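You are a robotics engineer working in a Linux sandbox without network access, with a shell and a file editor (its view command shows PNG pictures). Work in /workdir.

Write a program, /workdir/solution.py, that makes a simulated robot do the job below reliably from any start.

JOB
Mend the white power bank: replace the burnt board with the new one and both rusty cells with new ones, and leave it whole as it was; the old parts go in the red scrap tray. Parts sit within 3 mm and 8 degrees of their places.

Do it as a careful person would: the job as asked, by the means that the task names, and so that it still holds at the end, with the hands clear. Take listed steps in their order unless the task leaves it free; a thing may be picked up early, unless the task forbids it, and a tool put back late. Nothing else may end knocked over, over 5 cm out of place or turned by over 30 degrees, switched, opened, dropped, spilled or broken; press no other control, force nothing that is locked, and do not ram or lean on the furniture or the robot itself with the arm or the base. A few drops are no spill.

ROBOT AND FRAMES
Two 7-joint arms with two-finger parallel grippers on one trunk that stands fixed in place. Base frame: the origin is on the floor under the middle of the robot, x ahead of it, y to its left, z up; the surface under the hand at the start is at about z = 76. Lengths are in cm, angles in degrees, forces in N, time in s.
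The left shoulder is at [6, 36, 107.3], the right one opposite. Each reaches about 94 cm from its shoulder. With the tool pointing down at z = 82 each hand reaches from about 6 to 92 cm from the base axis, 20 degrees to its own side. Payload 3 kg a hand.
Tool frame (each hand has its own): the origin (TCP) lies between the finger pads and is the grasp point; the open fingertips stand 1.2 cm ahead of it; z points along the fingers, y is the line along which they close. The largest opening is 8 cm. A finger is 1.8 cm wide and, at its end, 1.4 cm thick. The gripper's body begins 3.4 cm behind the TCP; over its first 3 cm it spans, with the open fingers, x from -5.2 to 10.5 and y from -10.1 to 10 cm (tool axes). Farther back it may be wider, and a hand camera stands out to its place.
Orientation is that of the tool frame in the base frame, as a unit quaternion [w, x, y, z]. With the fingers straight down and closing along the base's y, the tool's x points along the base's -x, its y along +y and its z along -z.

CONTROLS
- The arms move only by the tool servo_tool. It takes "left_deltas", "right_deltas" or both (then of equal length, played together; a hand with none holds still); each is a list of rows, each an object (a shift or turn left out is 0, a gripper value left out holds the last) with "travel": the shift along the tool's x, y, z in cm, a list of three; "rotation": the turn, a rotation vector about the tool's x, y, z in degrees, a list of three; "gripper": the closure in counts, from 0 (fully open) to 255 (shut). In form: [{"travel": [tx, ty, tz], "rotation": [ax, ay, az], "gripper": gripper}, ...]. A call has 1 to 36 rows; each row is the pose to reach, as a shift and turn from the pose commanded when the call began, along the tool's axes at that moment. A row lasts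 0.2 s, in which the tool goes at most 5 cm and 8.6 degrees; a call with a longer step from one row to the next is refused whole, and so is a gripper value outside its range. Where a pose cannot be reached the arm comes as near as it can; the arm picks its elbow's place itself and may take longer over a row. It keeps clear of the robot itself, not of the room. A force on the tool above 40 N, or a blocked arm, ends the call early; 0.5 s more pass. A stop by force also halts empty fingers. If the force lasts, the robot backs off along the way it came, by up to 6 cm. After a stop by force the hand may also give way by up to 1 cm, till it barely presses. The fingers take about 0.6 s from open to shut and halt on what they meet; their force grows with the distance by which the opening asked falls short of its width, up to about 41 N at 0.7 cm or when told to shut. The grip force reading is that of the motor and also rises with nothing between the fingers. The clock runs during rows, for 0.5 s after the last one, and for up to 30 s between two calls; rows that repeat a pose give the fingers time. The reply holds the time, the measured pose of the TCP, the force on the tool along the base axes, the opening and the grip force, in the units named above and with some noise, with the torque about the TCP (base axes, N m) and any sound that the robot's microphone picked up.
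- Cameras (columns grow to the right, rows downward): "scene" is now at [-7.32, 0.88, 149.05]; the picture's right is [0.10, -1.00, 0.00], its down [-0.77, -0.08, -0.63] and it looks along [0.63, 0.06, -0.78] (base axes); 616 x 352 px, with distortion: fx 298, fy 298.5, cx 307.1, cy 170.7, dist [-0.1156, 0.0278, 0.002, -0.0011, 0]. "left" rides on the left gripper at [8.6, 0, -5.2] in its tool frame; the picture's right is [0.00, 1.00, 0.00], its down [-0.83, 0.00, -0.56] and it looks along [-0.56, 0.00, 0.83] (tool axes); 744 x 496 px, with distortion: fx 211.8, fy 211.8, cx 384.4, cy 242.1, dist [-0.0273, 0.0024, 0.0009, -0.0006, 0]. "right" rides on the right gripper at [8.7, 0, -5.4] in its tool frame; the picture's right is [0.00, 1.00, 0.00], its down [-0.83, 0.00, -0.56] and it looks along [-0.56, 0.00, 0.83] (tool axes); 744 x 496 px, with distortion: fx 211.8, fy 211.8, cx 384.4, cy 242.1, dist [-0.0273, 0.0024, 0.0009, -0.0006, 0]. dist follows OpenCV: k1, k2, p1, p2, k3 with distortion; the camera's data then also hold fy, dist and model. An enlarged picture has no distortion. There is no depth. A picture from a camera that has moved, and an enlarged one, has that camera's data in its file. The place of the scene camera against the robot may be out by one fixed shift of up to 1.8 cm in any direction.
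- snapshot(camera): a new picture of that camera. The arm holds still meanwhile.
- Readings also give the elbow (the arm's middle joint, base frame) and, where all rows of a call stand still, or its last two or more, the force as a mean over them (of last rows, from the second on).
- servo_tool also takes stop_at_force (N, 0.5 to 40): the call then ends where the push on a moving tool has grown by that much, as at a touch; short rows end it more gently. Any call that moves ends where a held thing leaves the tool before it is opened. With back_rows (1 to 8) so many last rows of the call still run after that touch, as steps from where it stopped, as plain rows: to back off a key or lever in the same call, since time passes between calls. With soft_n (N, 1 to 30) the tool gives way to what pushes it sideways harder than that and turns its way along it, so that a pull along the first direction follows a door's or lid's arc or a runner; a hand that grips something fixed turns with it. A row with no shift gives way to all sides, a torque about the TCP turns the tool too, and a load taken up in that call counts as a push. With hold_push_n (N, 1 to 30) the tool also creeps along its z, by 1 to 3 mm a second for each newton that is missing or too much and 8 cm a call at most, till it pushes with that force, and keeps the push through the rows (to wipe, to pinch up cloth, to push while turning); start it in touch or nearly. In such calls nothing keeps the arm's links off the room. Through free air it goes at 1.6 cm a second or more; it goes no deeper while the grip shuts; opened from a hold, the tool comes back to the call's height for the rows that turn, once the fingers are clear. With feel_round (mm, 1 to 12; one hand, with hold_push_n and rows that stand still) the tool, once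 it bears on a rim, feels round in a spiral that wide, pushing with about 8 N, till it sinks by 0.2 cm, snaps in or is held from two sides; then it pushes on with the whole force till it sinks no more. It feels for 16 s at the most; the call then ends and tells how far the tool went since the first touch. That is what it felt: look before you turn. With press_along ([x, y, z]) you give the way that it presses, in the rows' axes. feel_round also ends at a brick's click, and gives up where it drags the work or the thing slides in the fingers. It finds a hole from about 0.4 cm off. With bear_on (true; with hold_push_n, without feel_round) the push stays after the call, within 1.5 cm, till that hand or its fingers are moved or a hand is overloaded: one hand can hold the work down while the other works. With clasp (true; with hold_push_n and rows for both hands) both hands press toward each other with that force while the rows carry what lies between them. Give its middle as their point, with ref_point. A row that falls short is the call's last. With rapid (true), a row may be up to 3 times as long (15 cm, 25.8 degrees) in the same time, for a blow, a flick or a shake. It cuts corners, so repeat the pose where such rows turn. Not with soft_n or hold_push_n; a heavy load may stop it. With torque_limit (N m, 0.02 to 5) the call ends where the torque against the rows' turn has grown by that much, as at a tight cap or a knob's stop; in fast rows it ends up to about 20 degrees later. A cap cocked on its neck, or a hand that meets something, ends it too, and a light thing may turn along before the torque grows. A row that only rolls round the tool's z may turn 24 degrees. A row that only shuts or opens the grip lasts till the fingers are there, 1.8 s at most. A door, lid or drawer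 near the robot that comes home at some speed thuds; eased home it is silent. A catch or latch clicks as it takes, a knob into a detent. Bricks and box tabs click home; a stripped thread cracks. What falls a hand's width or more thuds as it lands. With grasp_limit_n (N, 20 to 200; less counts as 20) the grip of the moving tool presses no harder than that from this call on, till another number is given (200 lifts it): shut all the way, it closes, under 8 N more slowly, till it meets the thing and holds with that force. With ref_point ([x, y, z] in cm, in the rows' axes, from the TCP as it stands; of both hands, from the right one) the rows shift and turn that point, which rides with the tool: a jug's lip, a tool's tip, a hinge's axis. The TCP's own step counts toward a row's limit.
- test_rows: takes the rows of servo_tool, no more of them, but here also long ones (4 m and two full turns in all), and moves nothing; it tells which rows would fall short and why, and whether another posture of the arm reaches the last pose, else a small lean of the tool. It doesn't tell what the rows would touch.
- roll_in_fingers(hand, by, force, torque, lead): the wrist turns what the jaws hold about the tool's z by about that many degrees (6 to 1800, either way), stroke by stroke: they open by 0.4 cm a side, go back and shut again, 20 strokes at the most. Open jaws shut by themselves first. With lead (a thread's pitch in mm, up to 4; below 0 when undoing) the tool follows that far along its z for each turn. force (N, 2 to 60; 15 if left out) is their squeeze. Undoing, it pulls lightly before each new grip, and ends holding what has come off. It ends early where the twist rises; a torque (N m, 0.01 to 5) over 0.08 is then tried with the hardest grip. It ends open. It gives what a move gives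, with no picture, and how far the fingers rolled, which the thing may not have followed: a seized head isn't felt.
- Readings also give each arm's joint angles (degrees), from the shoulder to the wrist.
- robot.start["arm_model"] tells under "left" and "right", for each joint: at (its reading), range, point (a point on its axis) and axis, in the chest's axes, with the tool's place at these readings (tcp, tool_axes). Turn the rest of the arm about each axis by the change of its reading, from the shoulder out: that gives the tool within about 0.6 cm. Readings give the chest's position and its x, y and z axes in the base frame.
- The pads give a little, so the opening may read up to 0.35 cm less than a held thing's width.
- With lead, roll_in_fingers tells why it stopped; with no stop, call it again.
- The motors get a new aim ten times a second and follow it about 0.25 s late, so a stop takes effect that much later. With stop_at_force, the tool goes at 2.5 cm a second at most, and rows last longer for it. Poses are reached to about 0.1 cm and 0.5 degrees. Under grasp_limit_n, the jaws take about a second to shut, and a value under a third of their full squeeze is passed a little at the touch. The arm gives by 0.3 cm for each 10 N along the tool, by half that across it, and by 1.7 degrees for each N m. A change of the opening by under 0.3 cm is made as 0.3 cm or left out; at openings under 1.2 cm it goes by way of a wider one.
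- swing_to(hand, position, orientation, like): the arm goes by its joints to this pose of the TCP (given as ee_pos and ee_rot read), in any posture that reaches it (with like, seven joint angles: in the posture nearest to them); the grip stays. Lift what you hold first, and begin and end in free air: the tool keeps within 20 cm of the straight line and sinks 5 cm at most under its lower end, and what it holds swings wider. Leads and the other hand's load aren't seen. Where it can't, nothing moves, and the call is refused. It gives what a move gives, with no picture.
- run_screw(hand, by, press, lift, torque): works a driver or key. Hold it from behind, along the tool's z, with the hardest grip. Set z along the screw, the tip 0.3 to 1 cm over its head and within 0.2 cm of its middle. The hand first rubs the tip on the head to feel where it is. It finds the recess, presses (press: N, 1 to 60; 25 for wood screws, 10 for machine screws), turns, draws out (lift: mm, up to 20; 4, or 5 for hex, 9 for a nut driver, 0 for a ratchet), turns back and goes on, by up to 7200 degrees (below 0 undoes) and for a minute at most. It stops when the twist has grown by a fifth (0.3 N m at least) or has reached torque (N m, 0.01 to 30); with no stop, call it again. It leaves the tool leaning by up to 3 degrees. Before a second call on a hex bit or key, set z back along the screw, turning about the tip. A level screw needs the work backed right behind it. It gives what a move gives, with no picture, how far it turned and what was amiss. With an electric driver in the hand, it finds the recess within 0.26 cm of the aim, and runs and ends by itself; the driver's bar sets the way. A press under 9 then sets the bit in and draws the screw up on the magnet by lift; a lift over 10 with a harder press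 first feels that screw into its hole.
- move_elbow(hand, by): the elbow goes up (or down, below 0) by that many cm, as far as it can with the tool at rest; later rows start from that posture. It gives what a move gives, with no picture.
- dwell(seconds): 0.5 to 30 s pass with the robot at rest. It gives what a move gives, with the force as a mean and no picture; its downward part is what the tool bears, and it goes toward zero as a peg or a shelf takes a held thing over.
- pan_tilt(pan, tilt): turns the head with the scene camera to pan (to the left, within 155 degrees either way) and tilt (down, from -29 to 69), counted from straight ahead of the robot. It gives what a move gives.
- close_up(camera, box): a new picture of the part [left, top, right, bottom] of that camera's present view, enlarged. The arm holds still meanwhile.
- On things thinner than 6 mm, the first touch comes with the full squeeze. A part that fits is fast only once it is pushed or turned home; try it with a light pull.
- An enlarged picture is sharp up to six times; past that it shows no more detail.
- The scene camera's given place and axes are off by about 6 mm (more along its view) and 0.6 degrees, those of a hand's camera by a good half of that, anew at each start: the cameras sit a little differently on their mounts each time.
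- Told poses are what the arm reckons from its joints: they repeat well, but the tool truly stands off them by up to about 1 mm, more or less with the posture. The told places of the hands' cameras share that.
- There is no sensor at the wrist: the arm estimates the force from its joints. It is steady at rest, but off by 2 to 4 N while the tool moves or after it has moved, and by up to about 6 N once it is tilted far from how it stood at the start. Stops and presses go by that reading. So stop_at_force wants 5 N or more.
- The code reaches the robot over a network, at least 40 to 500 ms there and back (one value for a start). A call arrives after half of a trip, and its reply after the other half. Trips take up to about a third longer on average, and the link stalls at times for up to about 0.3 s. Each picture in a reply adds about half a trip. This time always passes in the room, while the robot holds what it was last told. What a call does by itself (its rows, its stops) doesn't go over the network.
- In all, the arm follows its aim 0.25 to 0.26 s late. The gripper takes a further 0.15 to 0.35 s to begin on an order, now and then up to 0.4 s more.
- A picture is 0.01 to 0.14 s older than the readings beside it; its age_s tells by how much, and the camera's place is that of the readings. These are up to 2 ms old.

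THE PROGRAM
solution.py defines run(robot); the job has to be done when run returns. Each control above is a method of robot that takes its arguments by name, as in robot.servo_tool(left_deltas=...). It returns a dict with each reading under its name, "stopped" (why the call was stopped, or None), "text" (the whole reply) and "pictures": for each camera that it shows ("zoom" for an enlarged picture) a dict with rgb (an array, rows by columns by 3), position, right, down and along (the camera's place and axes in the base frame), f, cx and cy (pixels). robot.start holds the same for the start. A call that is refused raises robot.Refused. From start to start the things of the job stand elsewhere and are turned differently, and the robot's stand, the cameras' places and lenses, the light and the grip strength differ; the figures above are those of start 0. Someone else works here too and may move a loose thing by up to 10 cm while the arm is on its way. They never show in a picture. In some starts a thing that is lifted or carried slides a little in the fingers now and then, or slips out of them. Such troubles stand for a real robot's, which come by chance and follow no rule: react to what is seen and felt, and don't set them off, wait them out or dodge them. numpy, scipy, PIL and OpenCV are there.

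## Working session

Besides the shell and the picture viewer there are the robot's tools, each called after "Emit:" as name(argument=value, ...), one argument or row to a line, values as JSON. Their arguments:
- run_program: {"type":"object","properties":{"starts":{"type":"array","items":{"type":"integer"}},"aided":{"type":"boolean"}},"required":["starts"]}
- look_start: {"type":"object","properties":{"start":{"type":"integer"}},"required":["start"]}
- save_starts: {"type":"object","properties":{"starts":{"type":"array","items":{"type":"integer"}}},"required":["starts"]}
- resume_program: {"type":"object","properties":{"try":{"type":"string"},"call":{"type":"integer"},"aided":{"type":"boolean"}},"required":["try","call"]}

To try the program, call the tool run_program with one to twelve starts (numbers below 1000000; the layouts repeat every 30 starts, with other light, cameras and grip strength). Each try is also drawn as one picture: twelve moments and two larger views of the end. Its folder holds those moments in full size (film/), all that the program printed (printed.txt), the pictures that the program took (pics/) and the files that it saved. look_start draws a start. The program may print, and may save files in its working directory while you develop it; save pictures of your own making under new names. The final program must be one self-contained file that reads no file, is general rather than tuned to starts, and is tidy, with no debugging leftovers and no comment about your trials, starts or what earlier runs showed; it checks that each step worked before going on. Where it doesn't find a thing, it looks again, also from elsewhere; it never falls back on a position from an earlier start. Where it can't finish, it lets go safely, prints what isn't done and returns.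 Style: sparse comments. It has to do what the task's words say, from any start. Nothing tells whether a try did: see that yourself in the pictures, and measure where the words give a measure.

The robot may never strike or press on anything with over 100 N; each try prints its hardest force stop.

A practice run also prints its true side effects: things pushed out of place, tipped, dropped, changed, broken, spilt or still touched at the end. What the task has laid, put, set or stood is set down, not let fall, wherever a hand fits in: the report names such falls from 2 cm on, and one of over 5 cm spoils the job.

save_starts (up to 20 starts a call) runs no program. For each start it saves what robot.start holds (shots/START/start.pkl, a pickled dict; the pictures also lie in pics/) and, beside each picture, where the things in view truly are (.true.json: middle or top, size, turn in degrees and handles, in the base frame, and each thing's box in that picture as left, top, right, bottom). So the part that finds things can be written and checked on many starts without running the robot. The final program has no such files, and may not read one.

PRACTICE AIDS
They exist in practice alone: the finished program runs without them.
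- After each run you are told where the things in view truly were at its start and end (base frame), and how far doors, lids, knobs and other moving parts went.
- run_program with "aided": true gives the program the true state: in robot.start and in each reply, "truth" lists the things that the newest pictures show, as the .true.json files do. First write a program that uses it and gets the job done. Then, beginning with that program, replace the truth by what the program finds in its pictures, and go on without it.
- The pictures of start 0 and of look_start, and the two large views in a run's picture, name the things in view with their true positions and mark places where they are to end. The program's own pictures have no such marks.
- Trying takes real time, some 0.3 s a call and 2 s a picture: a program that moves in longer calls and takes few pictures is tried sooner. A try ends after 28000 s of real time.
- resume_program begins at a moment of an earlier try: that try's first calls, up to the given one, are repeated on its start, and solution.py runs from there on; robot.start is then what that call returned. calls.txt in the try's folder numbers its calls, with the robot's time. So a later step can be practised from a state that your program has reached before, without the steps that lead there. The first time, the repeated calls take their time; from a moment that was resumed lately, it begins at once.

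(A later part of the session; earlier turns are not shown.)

```bash
cd /workdir; python tools/sm.py 022
```

```text
== 022_start31 last step 12 [427 726s] END NO SNAP
  s11 @235 traces agree -0.43
  s11 @237 plan new board left (([-1.7, -1.6, 0. , 0. ]), 0.5) [43.71 -23.98 78.03 0.59 -12.8 -137.64]
  s11 @260 plan new board left (([-0. , -1.6, 0. , 0. ]), 0.24) [53.92 42.1 77.56 0.14 1.31 -90.11]
  s12 @318 fit117 SHELL v1 sp0.10 share 0.43 d [-0.09 0.09 0.02 -0.21 0.12 0.02] at [50.05 6.43 79.86] h-89.9 l0.0
  s12 @318 seated False [-0.53 -0.12 0.36 -1.08 -1.09 0.2 ]
  s12 @318 LOST shell in seat line 1321
  s12 @318 RECOVER shell loose
  s12 @321 fit121 SHELL v1 sp0.10 share 0.36 d [-0.01 0.12 0.49 -0.34 -0.03 0.01] at [49.72 5.3 79.8 ] h-89.9 l0.0
  s12 @321 fit122 SHELL v1 sp0.20 share 0.35 d [-0.02 0.13 0.46 -0.6 -0.07 0.03] at [49.71 5.31 79.77] h-89.9 l0.0
  s12 @321 seated False [-1.22 0.2 0.2 -1.06 -1.05 0.24]
  s12 @349 find SHELL 0.37 (([46.39, -17.87, 80.48]), 'h79 l16')
  s12 @374 find SHELL 0.91 (([22.65, 18.23, 80.68]), 'h90 l15')
  s12 @399 find SHELL 0.92 (([22.65, 18.18, 80.66]), 'h89 l15')
  s12 @426 find SHELL 0.84 (([28.45, 44.42, 80.22]), 'h90 l15')
  s12 <run_path>.Trouble: the shell is not to be found
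== 022_start34 last step 14 [306 573s] END snap
  s11 @241 fit077 BOARD v2 sp0.40 share 0.45 d [0. -0.02 -0.01 1.87 -0.04 0.04] at [64.96 -20.1 76.82] h-3.3 l12.7
  s11 @241 fit078 BOARD v2 sp0.20 share 0.47 d [-0. -0.06 -0.01 -2.08 -0.06 0.04] at [64.96 -20.18 76.83] h-3.3 l12.4
  s11 @241 fit079 BOARD v2 sp0.40 share 0.46 d [-0. -0.06 -0.01 -2.11 -0.05 0.06] at [64.96 -20.18 76.83] h-3.3 l12.4
  s11 @241 fit080 BOARD v2 sp0.80 share 0.46 d [-0. -0.06 -0.01 -2.13 -0.05 0.06] at [64.96 -20.18 76.83] h-3.3 l12.4
  s11 @241 traces agree -0.49
== 022_start40 last step 11 [296 472s] END NO SNAP
  s7 @172 plan rusty cell right (([-0. , -5.9, 30. , 0. ]), 1.75) [37.97 -26.94 81.94 -25.87 14.86 60.13]
  s11 @295 traces agree 0.44
  s11 @295 plan new board right None None
  s11 <run_path>.Trouble: there is no way to take the new board
== 022_start46 last step 14 [450 729s] END snap
  s9 @209 servo_tool {} STOP: stopped in row 4 (left hand): the held thing left the tool; the commanded pose is now the measured one [] [73.74, 8.95, 91.76] F [-2.0, -0.8, -0.4] w 0.0
  s9 @210 LOST new cell in hover line 1197
  s9 @210 RECOVER new cell loose
  s9 @238 find CELL 1.21 (([69.49, 8.85, 77. ]), 'h-23 l92')
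  s9 @243 button_up True [19.91 0.7 11.98]
  s9 @243 plan new cell left None None
  s9 @243 plan new cell left None None
  s9 @245 plan new cell left (([-0. , -3.2, -90. , 0. ]), 1.75) [69.34 8.81 77.43 -0.05 1.01 -177.27]
  s9 @268 plan new cell left None None
  s9 @270 plan new cell left (([-0. , -5.7, -45. , 0. ]), 1.75) [46.57 0.14 77.54 39.87 -23.1 -120.08]
  s9 @277 servo_tool {'stop_at_force': 7} STOP: touch row 3 [] [46.62, 0.23, 77.67] F [-0.5, -2.0, 3.4] w 3.39
  s9 @293 plan new cell left (([-0. , -5.7, 0. , 0. ]), 1.75) [48.01 6.06 81.66 -0.05 0.14 -45.13]
  s11 @354 traces agree 0.50
  s11 @357 plan new board right (([-0. , -1.6, 0. , -90. ]), 4.65) [58.35 -9.92 78.19 -23.37 1.86 71.88]
  s11 @380 plan new board right (([-0. , -1.6, -0. , -180. ]), 0.24) [48.06 -8.03 77.55 0.08 -0.49 90.3 ]
  s12 @427 fit126 SHELL v1 sp0.05 share 0.31 d [0.03 0. -0.02 -0. 0.16 -0.03] at [59.82 6.04 88.1 ] h-89.9 l0.1
  s12 @427 hold False [0.04 -0. 0.81 -0.03 0.34 0.04] w 2.83
== 022_start48 last step 12 [515 827s] END NO SNAP
  s9 @182 button_up True [10.18 0.64 12.01]
  s9 @186 plan new cell left (([-0. , -5.7, -45. , 0. ]), 1.75) [39.67 -11.88 77.55 1.49 -43.9 -178.05]
  s9 @210 plan new cell left (([-0. , -5.7, 0. , 0. ]), 1.75) [38.16 -19.01 81.67 -0.17 -0.06 -74.98]
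  s11 @267 traces agree -0.49
  s11 @271 plan new board left (([1.7, -1.6, 0. , 0. ]), 0.5) [61.36 -6.02 77.54 -0.2 0.13 -72.91]
  s11 @295 plan new board left (([-0. , -1.6, -0. , -180. ]), 0.24) [40.12 -21.07 77.55 -0.89 -0.61 -150.08]
  s12 @352 fit117 SHELL v1 sp0.10 share 0.35 d [-0.06 -0.14 -0.03 0.19 0.3 -0.02] at [50.09 10.65 78.83] h90.0 l0.0
  s12 @352 fit118 SHELL v1 sp0.20 share 0.42 d [-0.37 -0.15 -0.19 -0.41 -0.12 -0.28] at [50.14 10.39 78.68] h89.7 l0.0
  s12 @352 seated False [-0.03 -0.02 0.21 -0.08 -0.11 -0.2 ]
  s12 @352 LOST shell in seat line 1321
  s12 @352 RECOVER shell loose
  s12 @354 fit121 SHELL v1 sp0.10 share 0.25 d [-0.29 0.36 0.08 -0.07 -0.27 -2.01] at [50.76 9.81 78.47] h88.0 l0.0
  s12 @354 fit122 SHELL v1 sp0.20 share 0.35 d [-0.3 0.93 0.23 0.5 -1.02 0.31] at [50.26 9.89 78.62] h90.4 l0.0
  s12 @354 seated False [0.93 1.38 0.46 -0. -0.12 -0.15]
  s12 @381 find SHELL 0.36 (([26.38, 43.57, 80.01]), 'h89 l0')
  s12 @406 find SHELL 1.12 (([23.13, 18.33, 80.23]), 'h88 l17')
  s12 @409 plan shell right (([-0. , -6.6, 0. , 0. ]), 2.85) [23.95 18.35 82.86 -0.26 17.28 88.11]
  s12 @412 fit123 SHELL v1 sp0.40 share 0.39 d [0.49 -0.77 0.38 2.52 1.37 1.48] at [22.68 18.7 76.74] h90.1 l19.9
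  s12 @412 fit124 SHELL v1 sp0.20 share 0.31 d [0.27 0.33 -0.05 -2.14 0.9 2.12] at [21.8 18.53 76.57] h90.5 l15.2
  s12 @412 fit125 SHELL v1 sp0.40 share 0.40 d [0.44 -0.86 0.21 1.46 2.86 1.45] at [22.79 18.54 76.53] h90.5 l19.0
  s12 @412 fit126 SHELL v1 sp0.80 share 0.31 d [0.77 -0.58 0.18 4.12 9.08 0.66] at [22.36 18.47 76.7 ] h91.9 l23.5
  s12 @412 LOST shell in examine line 1053
  s12 @412 RECOVER shell loose
  s12 @439 find SHELL 0.27 (([23.38, 11.32, 80.77]), 'h90 l0')
  s12 @464 find SHELL 0.86 (([22.02, -4.16, 80.28]), 'h91 l17')
  s12 @489 find SHELL 0.84 (([22.07, -2.89, 80.41]), 'h91 l18')
  s12 @514 find SHELL 0.83 (([23.27, 5.15, 80.44]), 'h89 l18')
  s12 <run_path>.Trouble: the shell is not to be found
== 022_start49 last step 12 [903 1504s] EN NO SNAP
  s9 @183 plan new cell right (([-0. , -5.7, 20. , 0. ]), 1.75) [72.3 -7.88 81.77 -9.19 -17.57 154.68]
  s9 @204 plan new cell right (([-0. , -5.7, 0. , 0. ]), 1.75) [67.98 -40.13 81.7 0.17 -0.05 74.87]
  s11 @264 traces agree -0.48
  s11 @266 plan new board right (([-1.7, -1.6, -0. , -180. ]), 0.5) [47.62 -24.49 77.59 1.11 0.17 -0.78]
  s11 @286 plan new board right (([-0. , -1.6, -0. , -180. ]), 0.24) [47.97 -16. 77.58 0.13 -0.07 90.12]
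  s12 @346 seated False [0.07 -0.05 0.57 -0.66 1.8 -0.09]
  s12 @346 LOST shell in seat line 1321
  s12 @346 RECOVER shell loose
  s12 @348 fit120 SHELL v1 sp0.10 share 0.35 d [-0.02 0.18 -0.27 -0.34 -0.04 0.01] at [59.94 -4.35 80.34] h-90.1 l31.0
  s12 @348 fit121 SHELL v1 sp0.20 share 0.34 d [0.04 0.18 -0.27 -0.28 0.07 0.08] at [59.94 -4.41 80.35] h-90.1 l31.0
  s12 @348 seated False [-0.19 0.17 0.26 -0.61 1.82 -0.16]
  s12 @375 find SHELL 0.41 (([62.64, -27.95, 79.88]), 'h-48 l0')
  s12 @400 find SHELL 1.21 (([33.33, 7.6 , 80.38]), 'h-95 l18')
  s12 @402 plan shell right (([-0. , -6.6, -0. , -180. ]), 2.85) [34.13 7.32 83.01 5.74 16.98 85.35]
  s12 @405 fit122 SHELL v1 sp0.40 share 0.40 d [0.05 0.62 0.92 -0.08 -5.8 4.55] at [33.04 7.41 77.39] h-89.2 l17.3
  s12 @405 fit123 SHELL v1 sp0.20 share 0.31 d [-0.3 0.51 0.16 -2.08 -1.94 3.09] at [32.63 8.1 76.79] h-91.7 l19.6
  s12 @405 fit125 SHELL v1 sp0.80 share 0.45 d [-0.29 1.09 0.57 6.65 -11.48 3.37] at [33.84 7.34 76.87] h-89.2 l12.4
  s12 @407 fit126 SHELL v2 sp0.40 share 0.07 d [-0.6 -0.18 0.5 -0.4 -2.85 -1.38] at [33.71 7.81 77.66] h-90.8 l12.2
  s12 @407 fit127 SHELL v2 sp0.20 share 0.03 d [0.15 0. 0.02 0.08 0.66 0.09] at [33.83 7.29 77.14] h-90.1 l11.3
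  s12 @407 fit128 SHELL v2 sp0.40 share 0.10 d [-0.61 -0.15 0.54 1.61 -2.8 -0.9 ] at [33.88 7.82 77.66] h-90.4 l10.3
  s12 @407 fit129 SHELL v2 sp0.80 share 0.14 d [-1.04 0.06 1.01 2.1 3.24 0.14] at [34.21 8.66 78.07] h-90.5 l9.7
  s12 @407 LOST shell in examine line 1053
  s12 @407 RECOVER shell loose
  s12 @433 find SHELL 0.41 (([62.24, -27.99, 80.08]), 'h-68 l2')
  s12 @458 find SHELL 0.67 (([60.36, -22.85, 79.87]), 'h-71 l0')
  s12 @483 find SHELL 0.67 (([60.54, -23.04, 79.88]), 'h-72 l0')
  s12 @508 find SHELL 1.02 (([35.08, 13.96, 83.07]), 'h94 l21')
  s12 @510 plan shell right (([-0. , -6.6, -0. , -180. ]), 2.85) [35.82 14.61 85.65 -13.71 15.65 92.21]
  s12 @513 fit130 SHELL v1 sp0.40 share 0.40 d [-0.5 0.53 1.1 -1.89 10.37 -0.62] at [34.68 14.5 80.19] h-89.6 l18.1
  s12 @513 fit131 SHELL v1 sp0.20 share 0.31 d [0.19 0.6 0.25 -2.64 1.59 -1.33] at [34.53 13.05 79.61] h-87.7 l22.0
  s12 @513 fit132 SHELL v1 sp0.40 share 0.39 d [-0.54 0.59 1.04 -1.61 8.02 -1.67] at [34.74 14.37 80.11] h-89.9 l18.3
  s12 @513 fit133 SHELL v1 sp0.80 share 0.37 d [-1.08 0.47 1.82 0.55 -3.96 -7.16] at [34.96 14.28 80.87] h-92.0 l23.3
  s12 @513 LOST shell in examine line 1053
  s12 @513 RECOVER shell loose
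  s12 @539 find SHELL 0.41 (([63.02, -27.77, 79.94]), 'h137 l1')
  s12 @564 find SHELL 0.64 (([59.28, -22.37, 80.03]), 'h100 l3')
  s12 @589 find SHELL 0.65 (([44.88, 44.08, 80.48]), 'h88 l19')
  s12 @614 find SHELL 1.24 (([32.76, 10.65, 81.21]), 'h-92 l18')
  s12 @616 plan shell right (([-0. , -6.6, -0. , -180. ]), 2.85) [33.57 10.36 83.83 6.11 17.04 88.71]
  s12 @619 fit135 SHELL v1 sp0.20 share 0.19 d [0.07 0.44 0.05 -0.13 1.23 -0.24] at [32.07 11.06 77.48] h-92.7 l18.6
== 022_start54 last step 12 [612 887s] END NO SNAP
  s8 @152 button_up True [9.73 -0.22 11.4 ]
  s8 @154 plan new cell left (([-0. , -5.7, -45. , 0. ]), 1.75) [32.71 -19.87 77.55 -0.21 -44.22 -180.27]
  s8 @178 plan new cell left (([-0. , -5.7, 0. , 0. ]), 1.75) [36.08 -16.1 81.66 -0.15 -0.07 -75.01]
  s11 @273 traces agree 0.36
  s11 @286 LOST new board in pick line 1188
  s11 @286 RECOVER new board loose
  s11 @313 find BOARD 0.95 (([40.91, -30.44, 77.22]), 'h-41 l11')
  s11 @317 traces agree 0.45
  s11 @317 plan new board left None None
  s11 @319 plan new board left (([-0. , -1.6, 0. , 90. ]), 4.65) [40.8 -30.27 78.3 -1.38 -10.37 -131.25]
  s11 @346 plan new board left (([-0. , -1.6, -0. , -180. ]), 0.24) [35.98 -19.83 77.58 0.24 -0.59 -89.75]
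  s12 @398 fit122 BANK v1 sp0.10 share 0.48 d [-0.18 0.24 -0.02 0.02 -0.01 0.1 ] at [49.8 -4.15 75.87] h90.2 l0.0
  s12 @398 fit124 SHELL v1 sp0.10 share 0.39 d [0.15 0.2 0.05 -0.47 -0.22 -0.64] at [49.87 -4.14 78.6 ] h89.5 l0.0
  s12 @398 fit125 SHELL v1 sp0.20 share 0.48 d [-0.63 0.39 0.3 0.75 -1.52 0.43] at [49.6 -4.78 78.85] h90.6 l0.0
  s12 @398 seated False [-0.51 0.45 0.06 0.75 -1.52 0.43]
  s12 @398 LOST shell in seat line 1321
  s12 @398 RECOVER shell loose
  s12 @401 fit126 BANK v1 sp0.50 share 0.49 d [0.36 -1.12 -0.03 -0.04 -0. 0.04] at [51.07 -3.97 74.98] h90.2 l0.0
  s12 @401 fit128 SHELL v1 sp0.10 share 0.30 d [0.07 -0.36 0.84 -0.17 -0.1 -0.93] at [51.34 -3.9 78.24] h89.1 l0.0
  s12 @401 fit129 SHELL v1 sp0.20 share 0.29 d [0.44 -0.38 0.82 -0.18 -0.86 -0.76] at [51.35 -3.51 78.22] h89.3 l0.0
  s12 @401 seated False [-1.13 2.18 -0. 0.76 -1.49 0.38]
  s12 @427 find SHELL 0.66 (([41.94, -28.88, 80.55]), 'h122 l12')
  s12 @452 find SHELL 0.82 (([28.03, 29.02, 80.59]), 'h-91 l18')
  s12 @477 find SHELL 0.83 (([28.12, 29.57, 80.71]), 'h-93 l19')
  s12 @502 find SHELL 1.30 (([21.77, 23.42, 80.2 ]), 'h88 l15')
  s12 @504 plan shell right (([-0. , -6.6, 0. , 0. ]), 2.85) [22.5 23.41 82.86 0.16 15.32 87.63]
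  s12 @507 fit130 SHELL v1 sp0.40 share 0.40 d [-0.17 0.04 -0.38 -1.66 7.54 2.66] at [20.72 22.76 76.15] h92.2 l15.6
  s12 @507 fit131 SHELL v1 sp0.20 share 0.40 d [-0.12 0.13 -0.35 -0.18 -2.02 2.31] at [20.56 23.46 76.19] h89.4 l15.2
  s12 @507 fit132 SHELL v1 sp0.40 share 0.39 d [-0.1 0.12 -0.34 -0.52 5.89 2.53] at [20.58 22.94 76.21] h91.7 l16.0
  s12 @509 fit134 SHELL v2 sp0.40 share 0.34 d [0.13 -0.06 0.99 -0.78 -0.87 0.43] at [19.9 23.71 77.59] h91.6 l10.9
  s12 @509 fit135 SHELL v2 sp0.20 share 0.22 d [-0.01 0.1 0.39 1.39 3.35 -0.19] at [19.51 23.22 77.1 ] h91.8 l15.2
  s12 @509 fit136 SHELL v2 sp0.40 share 0.26 d [-0.08 -0.08 -1.08 -0.79 10.98 0.61] at [19.61 22.47 75.75] h93.9 l20.0
  s12 @509 fit137 SHELL v2 sp0.80 share 0.23 d [-0.42 1.55 -0.85 -1.39 11.37 -0.48] at [18.09 22.14 76.29] h92.8 l20.1
  s12 @509 LOST shell in examine line 1053
  s12 @509 RECOVER shell loose
  s12 @536 find SHELL 0.69 (([42.25, -29.45, 80.04]), 'h-59 l9')
  s12 @561 find SHELL 0.72 (([42.46, -29.5 , 80.06]), 'h-57 l11')
  s12 @586 find SHELL 0.73 (([42.11, -28.95, 79.87]), 'h111 l0')
  s12 @611 find SHELL 0.75 (([42.34, -29.34, 80.07]), 'h-59 l11')
  s12 <run_path>.Trouble: the shell is not to be found
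== 022_start59 last step 8 [153 235s] END NO SNAP
  s8 @151 button_up True [11.68 -0.45 11.57]
  s8 @151 plan new cell left None None
  s8 @151 plan new cell left None None
  s8 <run_path>.Trouble: there is no way to take the new cell
```

```bash
cd /workdir && ls dev tools runs | head -100 && wc -l dev/p*.py dev/dbg.py && cat dev/p1_geom.py
```

```text
dev:
c1.py
c2.py
c3.py
c4.py
c5.py
c6.py
c7.py
c8.py
dbg.py
dims.pkl
e1.py
e2.py
e3.py
e4.py
e5.py
e6.py
e7.py
e8.py
e9.py
he.pkl
k1.py
lib0.py
off.py
off2.py
off3.py
p1_geom.py
p2_models.py
p3_vision.py
p4_arm.py
p5_bench.py
p6_job.py
shellcams.pkl
sv.py
t1.py
t2.py
t3.py
t4.py
t5.py
v1
x1.py

runs:
002_start1
004_start0
005_start0
006_start0
007_start0
008_start0
009_start0
010_start0
011_start0
012_start0
013_start10
013_start16
013_start18
013_start24
013_start29
013_start7
014_start0
015_start10
015_start16
015_start19
016_start0
017_start0
018_start0
019_start0
020_start1
020_start10
020_start18
020_start2
021_start31
021_start32
021_start40
021_start48
022_start31
022_start34
022_start40
022_start46
022_start48
022_start49
022_start54
022_start59

tools:
ed.py
lg.py
mk.sh
mont.py
sm.py
tab.py
  156 dev/p1_geom.py
  191 dev/p2_models.py
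  232 dev/p3_vision.py
  150 dev/p4_arm.py
   91 dev/p5_bench.py
  649 dev/p6_job.py
  120 dev/dbg.py
 1589 total
"""Mends the power bank: new board, new cells, old parts into the scrap tray."""
import contextlib
import copy
import functools
import heapq
import itertools
from dataclasses import dataclass, field

import cv2
import numpy as np
from scipy import ndimage
from scipy.spatial import cKDTree
from scipy.spatial.transform import Rotation

BENCH = 76.0
random = np.random.default_rng(0)


class Trouble(Exception):
    """The job cannot go on."""


class Lost(Exception):
    """A thing is not where it was thought to be."""


# ---------------------------------------------------------------- poses

def pose(p=(0, 0, 0), R=np.eye(3)):
    p, R = np.asarray(p, float), np.asarray(R, float)
    T = np.zeros(np.broadcast_shapes(p.shape[:-1], R.shape[:-2]) + (4, 4))
    T[..., :3, :3], T[..., :3, 3], T[..., 3, 3] = R, p, 1
    return T


def shift(x=0.0, y=0.0, z=0.0):
    return pose((x, y, z))


def twist(v):
    """Pose from a shift and a rotation vector in degrees."""
    v = np.array(v, float)
    return pose(v[..., :3], Rotation.from_rotvec(v[..., 3:], degrees=True).as_matrix())


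def untwist(T):
    return np.r_[T[:3, 3], Rotation.from_matrix(T[:3, :3]).as_rotvec(degrees=True)]


def turn(x=0.0, y=0.0, z=0.0):
    return twist((0, 0, 0, x, y, z))


def inv(T):
    return pose(-T[:3, :3].T @ T[:3, 3], T[:3, :3].T)


def apply(T, P):
    """The points P moved by one pose, or by each of many."""
    return np.asarray(P, float) @ T[..., :3, :3].swapaxes(-1, -2) + (T[:, None, :3, 3] if T.ndim == 3 else T[:3, 3])


def raised(T, height):
    return shift(z=height) @ T


def norm(v):
    return np.linalg.norm(v, axis=-1)


def unit(v):
    return v / (norm(v)[..., None] + 1e-12)


def heading(T):
    return np.degrees(np.arctan2(T[1, 0], T[0, 0]))


def lean(T):
    return np.degrees(np.arccos(np.clip(T[..., 2, 2], -1, 1)))


def wrap(degrees):
    return (degrees + 180) % 360 - 180


def grid(*axes):
    return np.stack(np.meshgrid(*axes, indexing='ij'), -1).reshape(-1, len(axes))


# ---------------------------------------------------------------- shapes

class Solid:
    """A convex stack of rounded rectangles: (z, half length, half width, corner radius, x, y)."""

    def __init__(self, rings, mark=False, seen=True):
        steps = 6 if max(ring[3] for ring in rings) > 0 else 0
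        corner = np.repeat(np.arange(4), steps + 1)
        a = np.radians(90 * corner + np.tile(np.linspace(0, 90, steps + 1), 4))
        sx, sy = np.array([1, -1, -1, 1])[corner], np.array([1, 1, -1, -1])[corner]
        V = np.array([np.c_[x + sx * (hx - r + 1e-4) + r * np.cos(a), y + sy * (hy - r + 1e-4) + r * np.sin(a),
                            np.full(len(a), z)] for z, hx, hy, r, x, y in rings])
        up, ahead = np.array([0, 0, 1.0]), np.roll(V, -1, 1)
        side = unit(np.cross(ahead[:-1] - V[:-1], V[1:] - V[:-1]))
        cap = np.broadcast_to(up, (1,) + V.shape[1:])
        faces = np.concatenate([-cap, side, cap])

        def rows(*parts):
            return np.concatenate([part.reshape(-1, 3) for part in parts])

        self.a, self.b = rows(V, V[:-1]), rows(ahead, V[1:])
        self.left, self.right = rows(faces[:-1], side), rows(faces[1:], np.roll(side, 1, 1))
        self.sharp = (self.left * self.right).sum(1) < 0.8
        self.corners = rows(V)
        self.normals = rows(side, up, -up)
        self.offsets = (self.normals * rows(V[:-1], V[-1, 0], V[0, 0])).sum(1)
        self.mark, self.seen = mark, seen

    def edges(self, eye):
        sight = unit(eye - self.a)
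        left, right = (sight * self.left).sum(1) > 0, (sight * self.right).sum(1) > 0
        shown = sight[:, 2] > 0.2 if self.mark else (left != right) | (left & self.sharp)
        return self.a[shown], self.b[shown]

    def hides(self, eye, P, grow):
        rate = (P - eye) @ self.normals.T
        t = (self.offsets + grow - self.normals @ eye) / np.where(rate == 0, 1e-12, rate)
        return np.where(rate < 0, t, 0).max(1).clip(0) < np.where(rate >= 0, t, 1).min(1).clip(None, 1)


def block(hx, hy, z0, z1, r=0.0, x=0.0, y=0.0, seen=True):
    return Solid([(z0, hx, hy, r, x, y), (z1, hx, hy, r, x, y)], seen=seen)


def lathe(profile, x=0.0):
    return Solid([(z, r, r, r, x, 0) for z, r in profile])


def outline(hx, hy, z, r, x=0.0):
    return Solid([(z, hx, hy, r, x, 0)], mark=True)


def circle(r, z, x=0.0):
    return outline(r, r, z, r, x)


def skin(solids, gap=0.4):
    """Points spread over the solids."""
    points = []
    for solid in solids:
        if not solid.mark:
            low, high = solid.corners.min(0), solid.corners.max(0)
            P = grid(*[np.linspace(a, b, int((b - a) / gap) + 2) for a, b in zip(low, high)])
            outside = (P @ solid.normals.T - solid.offsets).max(1)
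            points += [P[(outside < 0.01) & (outside > -gap / 2)], solid.corners]
    return np.concatenate(points)
```

```bash
cd /workdir && cat dev/p2*.py dev/p3*.py
```

```text
# ---------------------------------------------------------------- colours

def ramp(value, low, high):
    return np.clip((value - low) / (high - low), 0, 1)


def brightness(r, g, b):
    return 16 * np.exp((r + g + b) / 6)


def warmth(r, g, b):
    return r - b


def greenness(r, g, b):
    return 2 * g - r - b


def redness(r, g, b):
    return r - 3 * g + 2 * b


def green(r, g, b):
    return ramp(g - np.maximum(r, b), 0.05, 0.22)


def blue(r, g, b):
    return ramp(b - r, 0.25, 0.45) * ramp(b - g, 0.08, 0.2)


def red(r, g, b):
    return ramp(r - g, 0.45, 0.65) * ramp(b - g, -0.4, -0.25)


def orange(r, g, b):
    return ramp(r - b, 0.62, 0.85) * ramp(g - b, 0.3, 0.45)


def white(r, g, b):
    return ramp(np.ptp([r, g, b], axis=0), 0.3, 0.18) * ramp(g, 3.9, 4.3)


def rust(r, g, b):
    return ramp(r - b, 0.35, 0.55) * ramp(b - g, -0.1, -0.22)


def dark(r, g, b):
    return ramp(np.maximum(r, b), 4.3, 3.9)


# ---------------------------------------------------------------- the hand

DOWN = turn(y=180)
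PALM = np.concatenate([
    skin([block(2.3, 10.2, -6, -3.4), block(3.2, 10.2, -10.7, -6), block(2.6, 1.8, -8.4, -4.5, x=-2.6),
          block(2.15, 2, -9, -4.7, x=9.15), block(3.5, 2, -10, -7.3, x=3.5)], 1.2),
    skin([block(7, 7, -16, -11), block(9.5, 9.5, -29, -16)], 2.5)])


def fingers(width):
    def piece(sign, *rings, seen=True):
        return Solid([(z, hx, (far - near) / 2, 0, 0, sign * (width + near + far) / 2)
                      for z, hx, near, far in rings], seen=seen)

    solids = []
    for sign in (-1, 1):
        for near, far in ((0, 0.943), (0.943, 1.413)):
            solids.append(piece(sign, (-0.493, 0.878, near, far), (1.026, 0.878, near, far), (1.22, 0.53, near, far)))
        solids += [piece(sign, (-1.9, 1.005, 1.585, 2.335), (-0.538, 0.905, 0.802, 1.56)),
                   piece(sign, (-3.4, 1.1, 0.6, 2.7), (-1.9, 1.05, 1.3, 2.6), seen=False)]
    return solids + [block(2.2, 10.2, -3.9, -3.4, seen=False)]


TIPS = np.concatenate([solid.corners for solid in fingers(3)[:-1]])


def hand(*widths):
    return np.concatenate([PALM] + [skin(fingers(width)[:-1], 0.5) for width in widths])


# ---------------------------------------------------------------- the things

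@dataclass(eq=False)
class Grip:
    pose: np.ndarray
    width: float
    opening: float
    cost: float
    exact: bool

    def __post_init__(self):
        self.hand = hand(self.width, self.opening)


@dataclass(eq=False)
class Kind:
    """Origin in the middle of the underside, x along the length, z up."""
    solids: list
    probes: list
    rests: list
    grips: list = field(default_factory=list)
    entry: float = 0.0  # how far over its seat it first meets the bank
    spins: tuple = (0,)

    def __post_init__(self):
        self.skin = skin(self.solids)
        self.middle = (self.skin.min(0) + self.skin.max(0)) / 2


def grips(z, width, opening, pitches=(0,), spins=(0, 180), xs=(0,), cost=0.0):
    return [Grip(shift(x, 0, z) @ turn(z=spin) @ DOWN @ turn(y=pitch), width, opening, cost,
                 pitch == spin % 180 == x == 0) for x, spin, pitch in itertools.product(xs, spins, pitches)]


def hoop(hx, hy, heights, count=12):
    a = np.linspace(0, 2 * np.pi, count, endpoint=False)
    ring = np.c_[np.cos(a), np.sin(a)]
    if hx != hy:
        ring = np.clip(ring * [1.1, 2.2], -1, 1)
    return np.concatenate([np.c_[ring * [hx, hy], np.full(count, z)] for z in heights])


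def pairs(make):
    return [solid for sign in (-1, 1) for solid in make(sign)]


SLOTS = (-3.15, -1.05, 1.05, 3.15)
CELL_SEAT, SHELL_SEAT, SPACER_SEAT, BOARD_SEAT = 2.8, 3.6, 8.9, 9.78
TRAY_FLOOR = 0.4

VICE = [block(6.58, 5.18, 0, 1.82, 1.0), block(4.7, 1.455, 1.82, 3.6, 0.9, seen=False),
        block(4.39, 1.2, 3.6, 4.1, 0.7, seen=False),
        *pairs(lambda s: [block(5.16, 0.762, 1.82, 3.18, y=s * 2.508), block(4.99, 0.145, 1.82, 3.19, y=s * 1.6)])]
CELL_SOLIDS = [lathe([(0, 0.92), (6.31, 0.92), (6.39, 0.84)]), circle(0.39, 6.48)]
BOARD_SOLIDS = [block(4.0, 1.1, 0, 0.14, 0.3), block(0.43, 0.137, 0.14, 1.175),
                *pairs(lambda s: [block(0.646, 0.266, 0.14, 1.175, x=s * 1.7),
                                  circle(0.256, 0.14, s * 3.24), circle(0.345, 0.14, s * 3.24)])]
CELL_CORE, CELL_HALO = hoop(0.6, 0.6, (0.3, 2.2, 4.2, 6.1), 6), hoop(1.6, 1.6, (-0.6, 2, 4.5, 7.1), 8)
BOARD_CORE = grid(np.linspace(-3.7, 3.7, 8), (-0.85, 0.85), (0.14,))
BOARD_HALO = hoop(4.6, 1.7, (0.1,), 20)
WAIST_GRIPS = grips(3.2, 1.75, 3.4, (-110, -90, -70, 70, 90, 110), (0,))
BOARD_GRIPS = [*grips(1.6, 0.24, 1.6), *grips(1.6, 0.5, 1.8, (0, -15, 15), xs=(-1.7, 1.7), cost=1),
               *grips(1.72, 0.5, 1.8, (-30, 30), xs=(-1.7, 1.7), cost=1),
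               *grips(1.6, 4.65, 6, (0, -15, 15), (90, 270), cost=2), *grips(1.72, 4.65, 6, (-30, 30), (90, 270), cost=2)]
UPRIGHT, LYING, ROUND = turn(), turn(y=90), tuple(range(0, 360, 15))

CELL = Kind(CELL_SOLIDS, [(green, CELL_CORE, 1.5), (green, CELL_HALO, -1)], [UPRIGHT, LYING],
            grips(5.7, 1.75, 3.4, (0, -20, 20, -35, 35, -45, 45, -55, 55), (0,)) + WAIST_GRIPS, 1.3, ROUND)
RUSTY = Kind(CELL_SOLIDS, [(rust, CELL_CORE, 1.8), (rust, CELL_HALO, -1)], [UPRIGHT, LYING],
             grips(5.9, 1.75, 3.2, (0, -20, 20, -30, 30), (0,)) + WAIST_GRIPS, 1.3, ROUND)
BOARD = Kind(BOARD_SOLIDS, [(green, BOARD_CORE, 1.3), (green, BOARD_HALO, -0.7),
                            (green, grid((-2, -1.4, 1.4, 2), (0,), (1.17,)), -0.3)], [UPRIGHT], BOARD_GRIPS, 0.6)
BURNT = Kind(BOARD_SOLIDS, [(dark, BOARD_CORE, 1.6), (dark, BOARD_HALO, -1)], [UPRIGHT], BOARD_GRIPS, 0.6)
SPACER = Kind([block(4.335, 1.18, 0, 0.88, 0.7),
               *pairs(lambda s: [lathe([(0.88, 0.165), (1.22, 0.165), (1.48, 0.08)], s * 3.24)])],
              [(orange, hoop(3.9, 0.9, (0.2, 0.7)), 1.5), (orange, hoop(5, 1.9, (0.4,), 20), -1)],
              [UPRIGHT], grips(1.42, 2.3, 4), 0.4)
SHELL = Kind([block(4.7, 1.455, 0, 7.69, 0.91), outline(0.425, 0.136, 7.69, 0.05),
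              *pairs(lambda s: [outline(0.636, 0.266, 7.69, 0.05, s * 1.7)])],
             [(white, hoop(4.2, 1.1, (0.4, 3.8, 7.3)), 1.8), (white, hoop(5.5, 2.3, (-0.8, 3.8, 8.5)), -1)],
             [UPRIGHT], grips(6.6, 2.85, 5), 7.4)
TRAY = Kind([block(7, 5.5, 0, TRAY_FLOOR, seen=False), outline(6.96, 5.46, 2.5, 1),
             *pairs(lambda s: [block(7, 0.2, 0, 2.5, y=s * 5.3, seen=False), block(0.2, 5.5, 0, 2.5, x=s * 6.8, seen=False)])],
            [(red, hoop(6.7, 5.2, (2.3,), 32), 1.3), (red, hoop(7.7, 6.2, (2.5,), 32), -1)], [UPRIGHT])
BANK = Kind(VICE, [(blue, grid((-5.8, -2, 2, 5.8), (-4.5, -2.6, 2.6, 4.5), (2.0,)), 1),
                   (blue, hoop(7.8, 6.4, (1.0,), 20), -0.5),
                   (white, hoop(3.9, 0.9, (5, 8, 10.8)), 0.5)], [UPRIGHT])


@dataclass(eq=False)
class Thing:
    name: str
    kind: Kind
    state: str = 'loose'  # or mounted, held, scrapped
    seat: np.ndarray = None  # in the bank's frame
    T: np.ndarray = None
    oriented: bool = True  # whether it is known which end is which

    @property
    def centre(self):
        return apply(self.T, self.kind.middle)

    @property
    def points(self):
        return apply(self.T, self.kind.skin)

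    @property
    def body(self):
        return self.kind.solids, self.T


# ---------------------------------------------------------------- pictures

def camera_pose(picture):
    axes = np.c_[picture['right'], picture['down'], picture['along']]
    return pose(picture['position'], Rotation.from_matrix(axes).as_matrix())


class View:
    def __init__(self, picture, T=None, blockers=()):
        self.f, self.centre = picture['f'], np.array([picture['cx'], picture['cy']], float)
        self.T = camera_pose(picture) if T is None else T
        self.blockers = list(blockers)
        self.rgb = np.ascontiguousarray(picture['rgb'])
        if picture.get('dist') is not None:
            K = np.array([[self.f, 0, self.centre[0]], [0, picture['fy'], self.centre[1]], [0, 0, 1]])
            self.rgb = cv2.undistort(self.rgb, K, np.array(picture['dist'], float))
        self.size = np.array(self.rgb.shape[1::-1])
        self.soft = cv2.GaussianBlur(16 * np.sqrt(self.rgb.astype(np.float32)), (0, 0), 0.7)
        self.masks, self.weight = {}, 1.0

    def project(self, Q):
        return Q[..., :2] / np.maximum(Q[..., 2:], 0.5) * self.f + self.centre

    def pixels(self, P):
        return self.project(apply(inv(self.T), P))

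    def inside(self, u, margin=0):
        return ((u >= margin) & (u <= self.size - 1 - margin)).all(-1)

    def cover(self, bodies, grow=3):
        covered = np.zeros(self.rgb.shape[:2], np.uint8)
        for solids, T in bodies:
            for solid in solids:
                u = self.pixels(apply(T, solid.corners)).clip(-5000, 5000)
                cv2.fillConvexPoly(covered, cv2.convexHull(u.round().astype(np.int32)), 1)
        return cv2.dilate(covered, np.ones((2 * grow + 1,) * 2, np.uint8)) > 0

    def logs(self):
        return np.log((self.soft / 16) ** 2 + 6)

    def without(self, bodies, earlier=()):
        """The view with the bodies blanked out, and with what an earlier view from the same place showed."""
        view = copy.copy(self)
        view.blockers, view.masks = self.blockers + bodies, {}
        for other in earlier:
            if norm(untwist(inv(other.T) @ self.T)) < 1:
                lens = np.array([[self.f, 0, self.centre[0]], [0, self.f, self.centre[1]], [0, 0, 1]])
                warp = lens @ (inv(self.T) @ other.T)[:3, :3] @ np.linalg.inv(lens)
                change = cv2.GaussianBlur(self.logs() - cv2.warpPerspective(other.logs(), warp, self.size), (0, 0), 1)
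                change -= np.median(change, (0, 1))
                view.weight = np.maximum(ramp(np.ptp(change, axis=2), 0.12, 0.24), ramp(abs(change[..., 1]), 0.3, 0.5))
        return view

    def mask(self, colour):
        """How much each pixel has this colour; NaN where something known is in the way."""
        if colour not in self.masks:
            shown = self.weight * colour(*self.logs().transpose(2, 0, 1))
            self.masks[colour] = np.where(self.cover(self.blockers), np.nan, shown).astype(np.float32)
        return self.masks[colour]

    def read(self, image, P):
        u = self.pixels(P).astype(np.float32)
        return cv2.remap(image, u[..., 0], u[..., 1], cv2.INTER_LINEAR, borderValue=(np.nan,) * 4)


# ---------------------------------------------------------------- finding things by colour

def shade(views, colour, P, doubt=0.5):
    """Mean of a colour at the points P over the views that see them."""
    values = np.array([view.read(view.mask(colour), P) for view in views])
    return np.nansum(values, 0) / np.maximum(np.isfinite(values).sum(0), doubt)


def likeness(kind, views, poses):
    score = 0
    for colour, points, weight in kind.probes:
        score = score + weight * shade(views, colour, apply(poses, points), min(2, len(views))).mean(1)
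    return score


def resting(kind, rest, v):
    """Poses for rows of (x, y, height of the lowest point, tilt about x, tilt about y, heading)."""
    T = twist(v * [0, 0, 0, 1, 1, 0]) @ twist(v * [0, 0, 0, 0, 0, 1]) @ rest @ pose(-kind.middle)
    corners = np.concatenate([solid.corners for solid in kind.solids])
    T[:, 2, 3] = BENCH + v[:, 2] - (T[:, 2, :3] @ corners.T).min(1)
    T[:, :2, 3] += v[:, :2]
    return T


def find(kind, views, places, loose=True):
    """The pose near one of the places that best fits the colours, and its score."""
    colour, core, _ = kind.probes[0]
    best = (-1, None)
    for rest in kind.rests:
        height = (apply(resting(kind, rest, np.zeros((1, 6)))[0], core)[:, 2]).mean()
        likely = places
        if np.ptp(core, axis=0)[1] < 3:
            P = np.stack([np.c_[places, np.full(len(places), height + lift)] for lift in (0, 0.8, 1.6)])
            likely = places[shade(views, colour, P, min(2, len(views))).max(0) > 0.3]
        if len(likely) == 0:
            continue
        count = int(np.clip(6 * len(likely), 1500, 24000))
        v = np.c_[likely[random.integers(len(likely), size=count)], random.uniform(0, 1.5 * loose, count),
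                  np.zeros((count, 2)), random.uniform(-180, 180, count)]
        for scale in np.geomspace(1, 0.08, 9):
            v[:, 2] = v[:, 2].clip(0, 3)
            score = likeness(kind, views, resting(kind, rest, v)) - 0.002 * norm(v[:, 3:5]) - 0.02 * v[:, 2]
            order = np.argsort(-score)[:int(15 + 100 * scale)]
            best = max(best, (score[order[0]], resting(kind, rest, v[order[:1]])[0]), key=lambda pair: pair[0])
            v = v[order[random.integers(len(order), size=800)]]
            v += scale * random.normal(size=v.shape) * [0.5, 0.5, 0.4 * loose, 8 * loose, 8 * loose, 12]
    return best


def traces(view, T):
    """What tells a board's ends apart: the fine print on its face, less what looks the same both ways round."""
    P = grid(np.linspace(-3.85, 3.85, 193), np.linspace(-1, 1, 51), (0.14,)).reshape(193, 51, 3)
    face = view.read(view.mask(brightness), apply(T, P))
    face = cv2.GaussianBlur(face, (0, 0), 1) - cv2.GaussianBlur(face, (0, 0), 2.5)
    return np.nan_to_num(face - face[::-1, ::-1]) * (abs(P[..., 1]) > 0.5) * (abs(P[..., 0]) > 2.7)


def agreement(old, new):
    """From -1, the other way round, to 1, the same way round."""
    return cv2.matchTemplate(np.pad(new, 1), old, cv2.TM_CCORR_NORMED).mean()


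# ---------------------------------------------------------------- fitting models to edges

def rims(view, solids, T, blockers):
    """Visible points on the edges of solids that lie at T in the camera's frame, and the edges' directions."""
    eye, points, ways = inv(T)[:3, 3], [np.zeros((0, 3))], [np.zeros((0, 3))]
    for solid in solids:
        a, b = solid.edges(eye)
        if solid.seen and len(a):
            length = norm(view.project(apply(T, b)) - view.project(apply(T, a))).clip(1e-6, 900)
            ends = np.cumsum(length)
            along = np.arange(3, ends[-1], 6)
            k = np.searchsorted(ends, along)
            P = b[k] - (b - a)[k] * ((ends[k] - along) / length[k])[:, None]
            shown = view.inside(view.project(apply(T, P)), 4)
            for other in solids:
                if other is not solid and not other.mark:
                    shown &= ~other.hides(eye, P, -0.01)
            points.append(P[shown])
            ways.append(unit(b - a)[k][shown])
    P, D = np.concatenate(points), np.concatenate(ways)
    for others, there in [*blockers, *view.blockers]:
        camera = inv(there) @ view.T
        for other in others:
            if not other.mark:
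                shown = ~other.hides(camera[:3, 3], apply(camera @ T, P), 0.03)
                P, D = P[shown], D[shown]
    return P, D


def profiles(view, u, normal, reach):
    """Strength and exact place of the picture's edges along each normal."""
    steps = np.arange(-reach - 1, reach + 2)
    at = (u[:, None] + normal[:, None] * steps[:, None]).astype(np.float32)
    gx, gy = (cv2.remap(cv2.Sobel(view.soft, -1, dx, 1 - dx, scale=1 / 8), at[..., 0], at[..., 1], cv2.INTER_CUBIC)
              for dx in (1, 0))
    nx, ny = normal.T[:, :, None, None]
    across, along = norm(gx * nx + gy * ny), norm(gx * ny - gy * nx)
    a, b, c = across[:, :-2], across[:, 1:-1], across[:, 2:]
    peak = (b >= a) & (b > c) & (b > 1.2) & (b > 2 * along[:, 1:-1])
    return np.where(peak, b / (b + 3), 0), steps[1:-1] + np.where(peak, (a - c) / (a - 2 * b + c - 1e-6) / 2, 0)


def hunt(J, strength, start):
    """The step (in spreads) that lays most model edges on edges of the picture."""
    count, reach = len(J), strength.shape[1] // 2
    cloud = start * random.normal(size=(2500, J.shape[1]))
    cloud[0] = 0
    for blur in np.geomspace(max(reach / 12, 1.5), 1.0, 7):
        table = np.tanh(ndimage.gaussian_filter1d(strength, blur, mode='constant') * blur * 2.5)
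        at = (cloud @ J.T + reach + 0.5).clip(0, 2 * reach).astype(int)
        score = table[np.arange(count), at].mean(1) - 0.002 * (cloud ** 2).sum(1)
        kept = cloud[np.argsort(-score)[:40]]
        scatter = np.linalg.inv(J.T @ J / count / (0.6 * blur) ** 2 + np.eye(J.shape[1]) / (0.4 * start) ** 2)
        cloud = kept[random.integers(40, size=1000)]
        cloud = np.r_[kept, cloud + random.normal(size=cloud.shape) @ np.linalg.cholesky(scatter).T]
    return kept[0]


def fit(scene, spread, blockers=()):
    """Fits x, where scene(x) lists (view, solids, their pose in the camera's frame).

    Returns x and, for each item, the share of the model's edges that the picture shows.
    """
    spread = np.array(spread, float)
    x = np.zeros(len(spread))
    for start in (1, 0.25, 0, 0):
        items = scene(x * spread)
        moved = [scene((x + 1e-3 * step) * spread) for step in np.eye(len(x))]
        found = []
        for i, (view, solids, T) in enumerate(items):
            P, D = rims(view, solids, T, blockers)
            u = view.project(apply(T, P))
            normal = unit(view.project(apply(T, P + 0.01 * D)) - u)[:, ::-1] * [1, -1]
            J = np.array([((view.project(apply(other[i][2], P)) - u) * normal).sum(1) for other in moved]).T * 1e3
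            found.append((view, u, normal, J))
        J = np.concatenate([item[3] for item in found])
        if len(J) < 30:
            return x * spread, np.zeros(len(items))
        reach = int(min(5 + 2.5 * start * norm(J).max(), 200))
        strength, place = map(np.concatenate, zip(*[profiles(*item[:3], reach) for item in found if len(item[1])]))
        telling = (J @ np.linalg.inv(J.T @ J + 50 * np.eye(len(x))) * J).sum(1)
        some = random.choice(len(J), 600, p=telling / telling.sum())
        step = hunt(J[some], strength[some], start) if start else np.zeros(len(x))
        for blur in (2, 1.5, 1, 0.8, 0.8):
            off = place - (J @ step)[:, None]
            weight = strength * np.exp(-0.5 * (off / blur) ** 2)
            pick = np.arange(len(J)), weight.argmax(1)
            off, weight = off[pick], weight[pick]
            step = step + np.linalg.solve(J.T * weight @ J + 4 * np.eye(len(x)), J.T * weight @ off - 4 * (x + step))
        x = x + step
    hits = np.split((abs(off) < 1.3) & (weight > 0), np.cumsum([len(item[1]) for item in found])[:-1])
    return x * spread, np.array([hit.sum() / max(len(hit), 20) for hit in hits])


def fit_pose(views, solids, T, centre, spread, blockers=(), axes=np.eye(4)):
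    """Refines the pose T; the spread counts along the given axes and about the centre."""
    frame = pose(centre, axes[:3, :3])

    def moved(x):
        return frame @ twist(x) @ inv(frame) @ T

    x, shares = fit(lambda x: [(view, solids, inv(view.T) @ moved(x)) for view in views], spread, blockers)
    return moved(x), shares.min()
```

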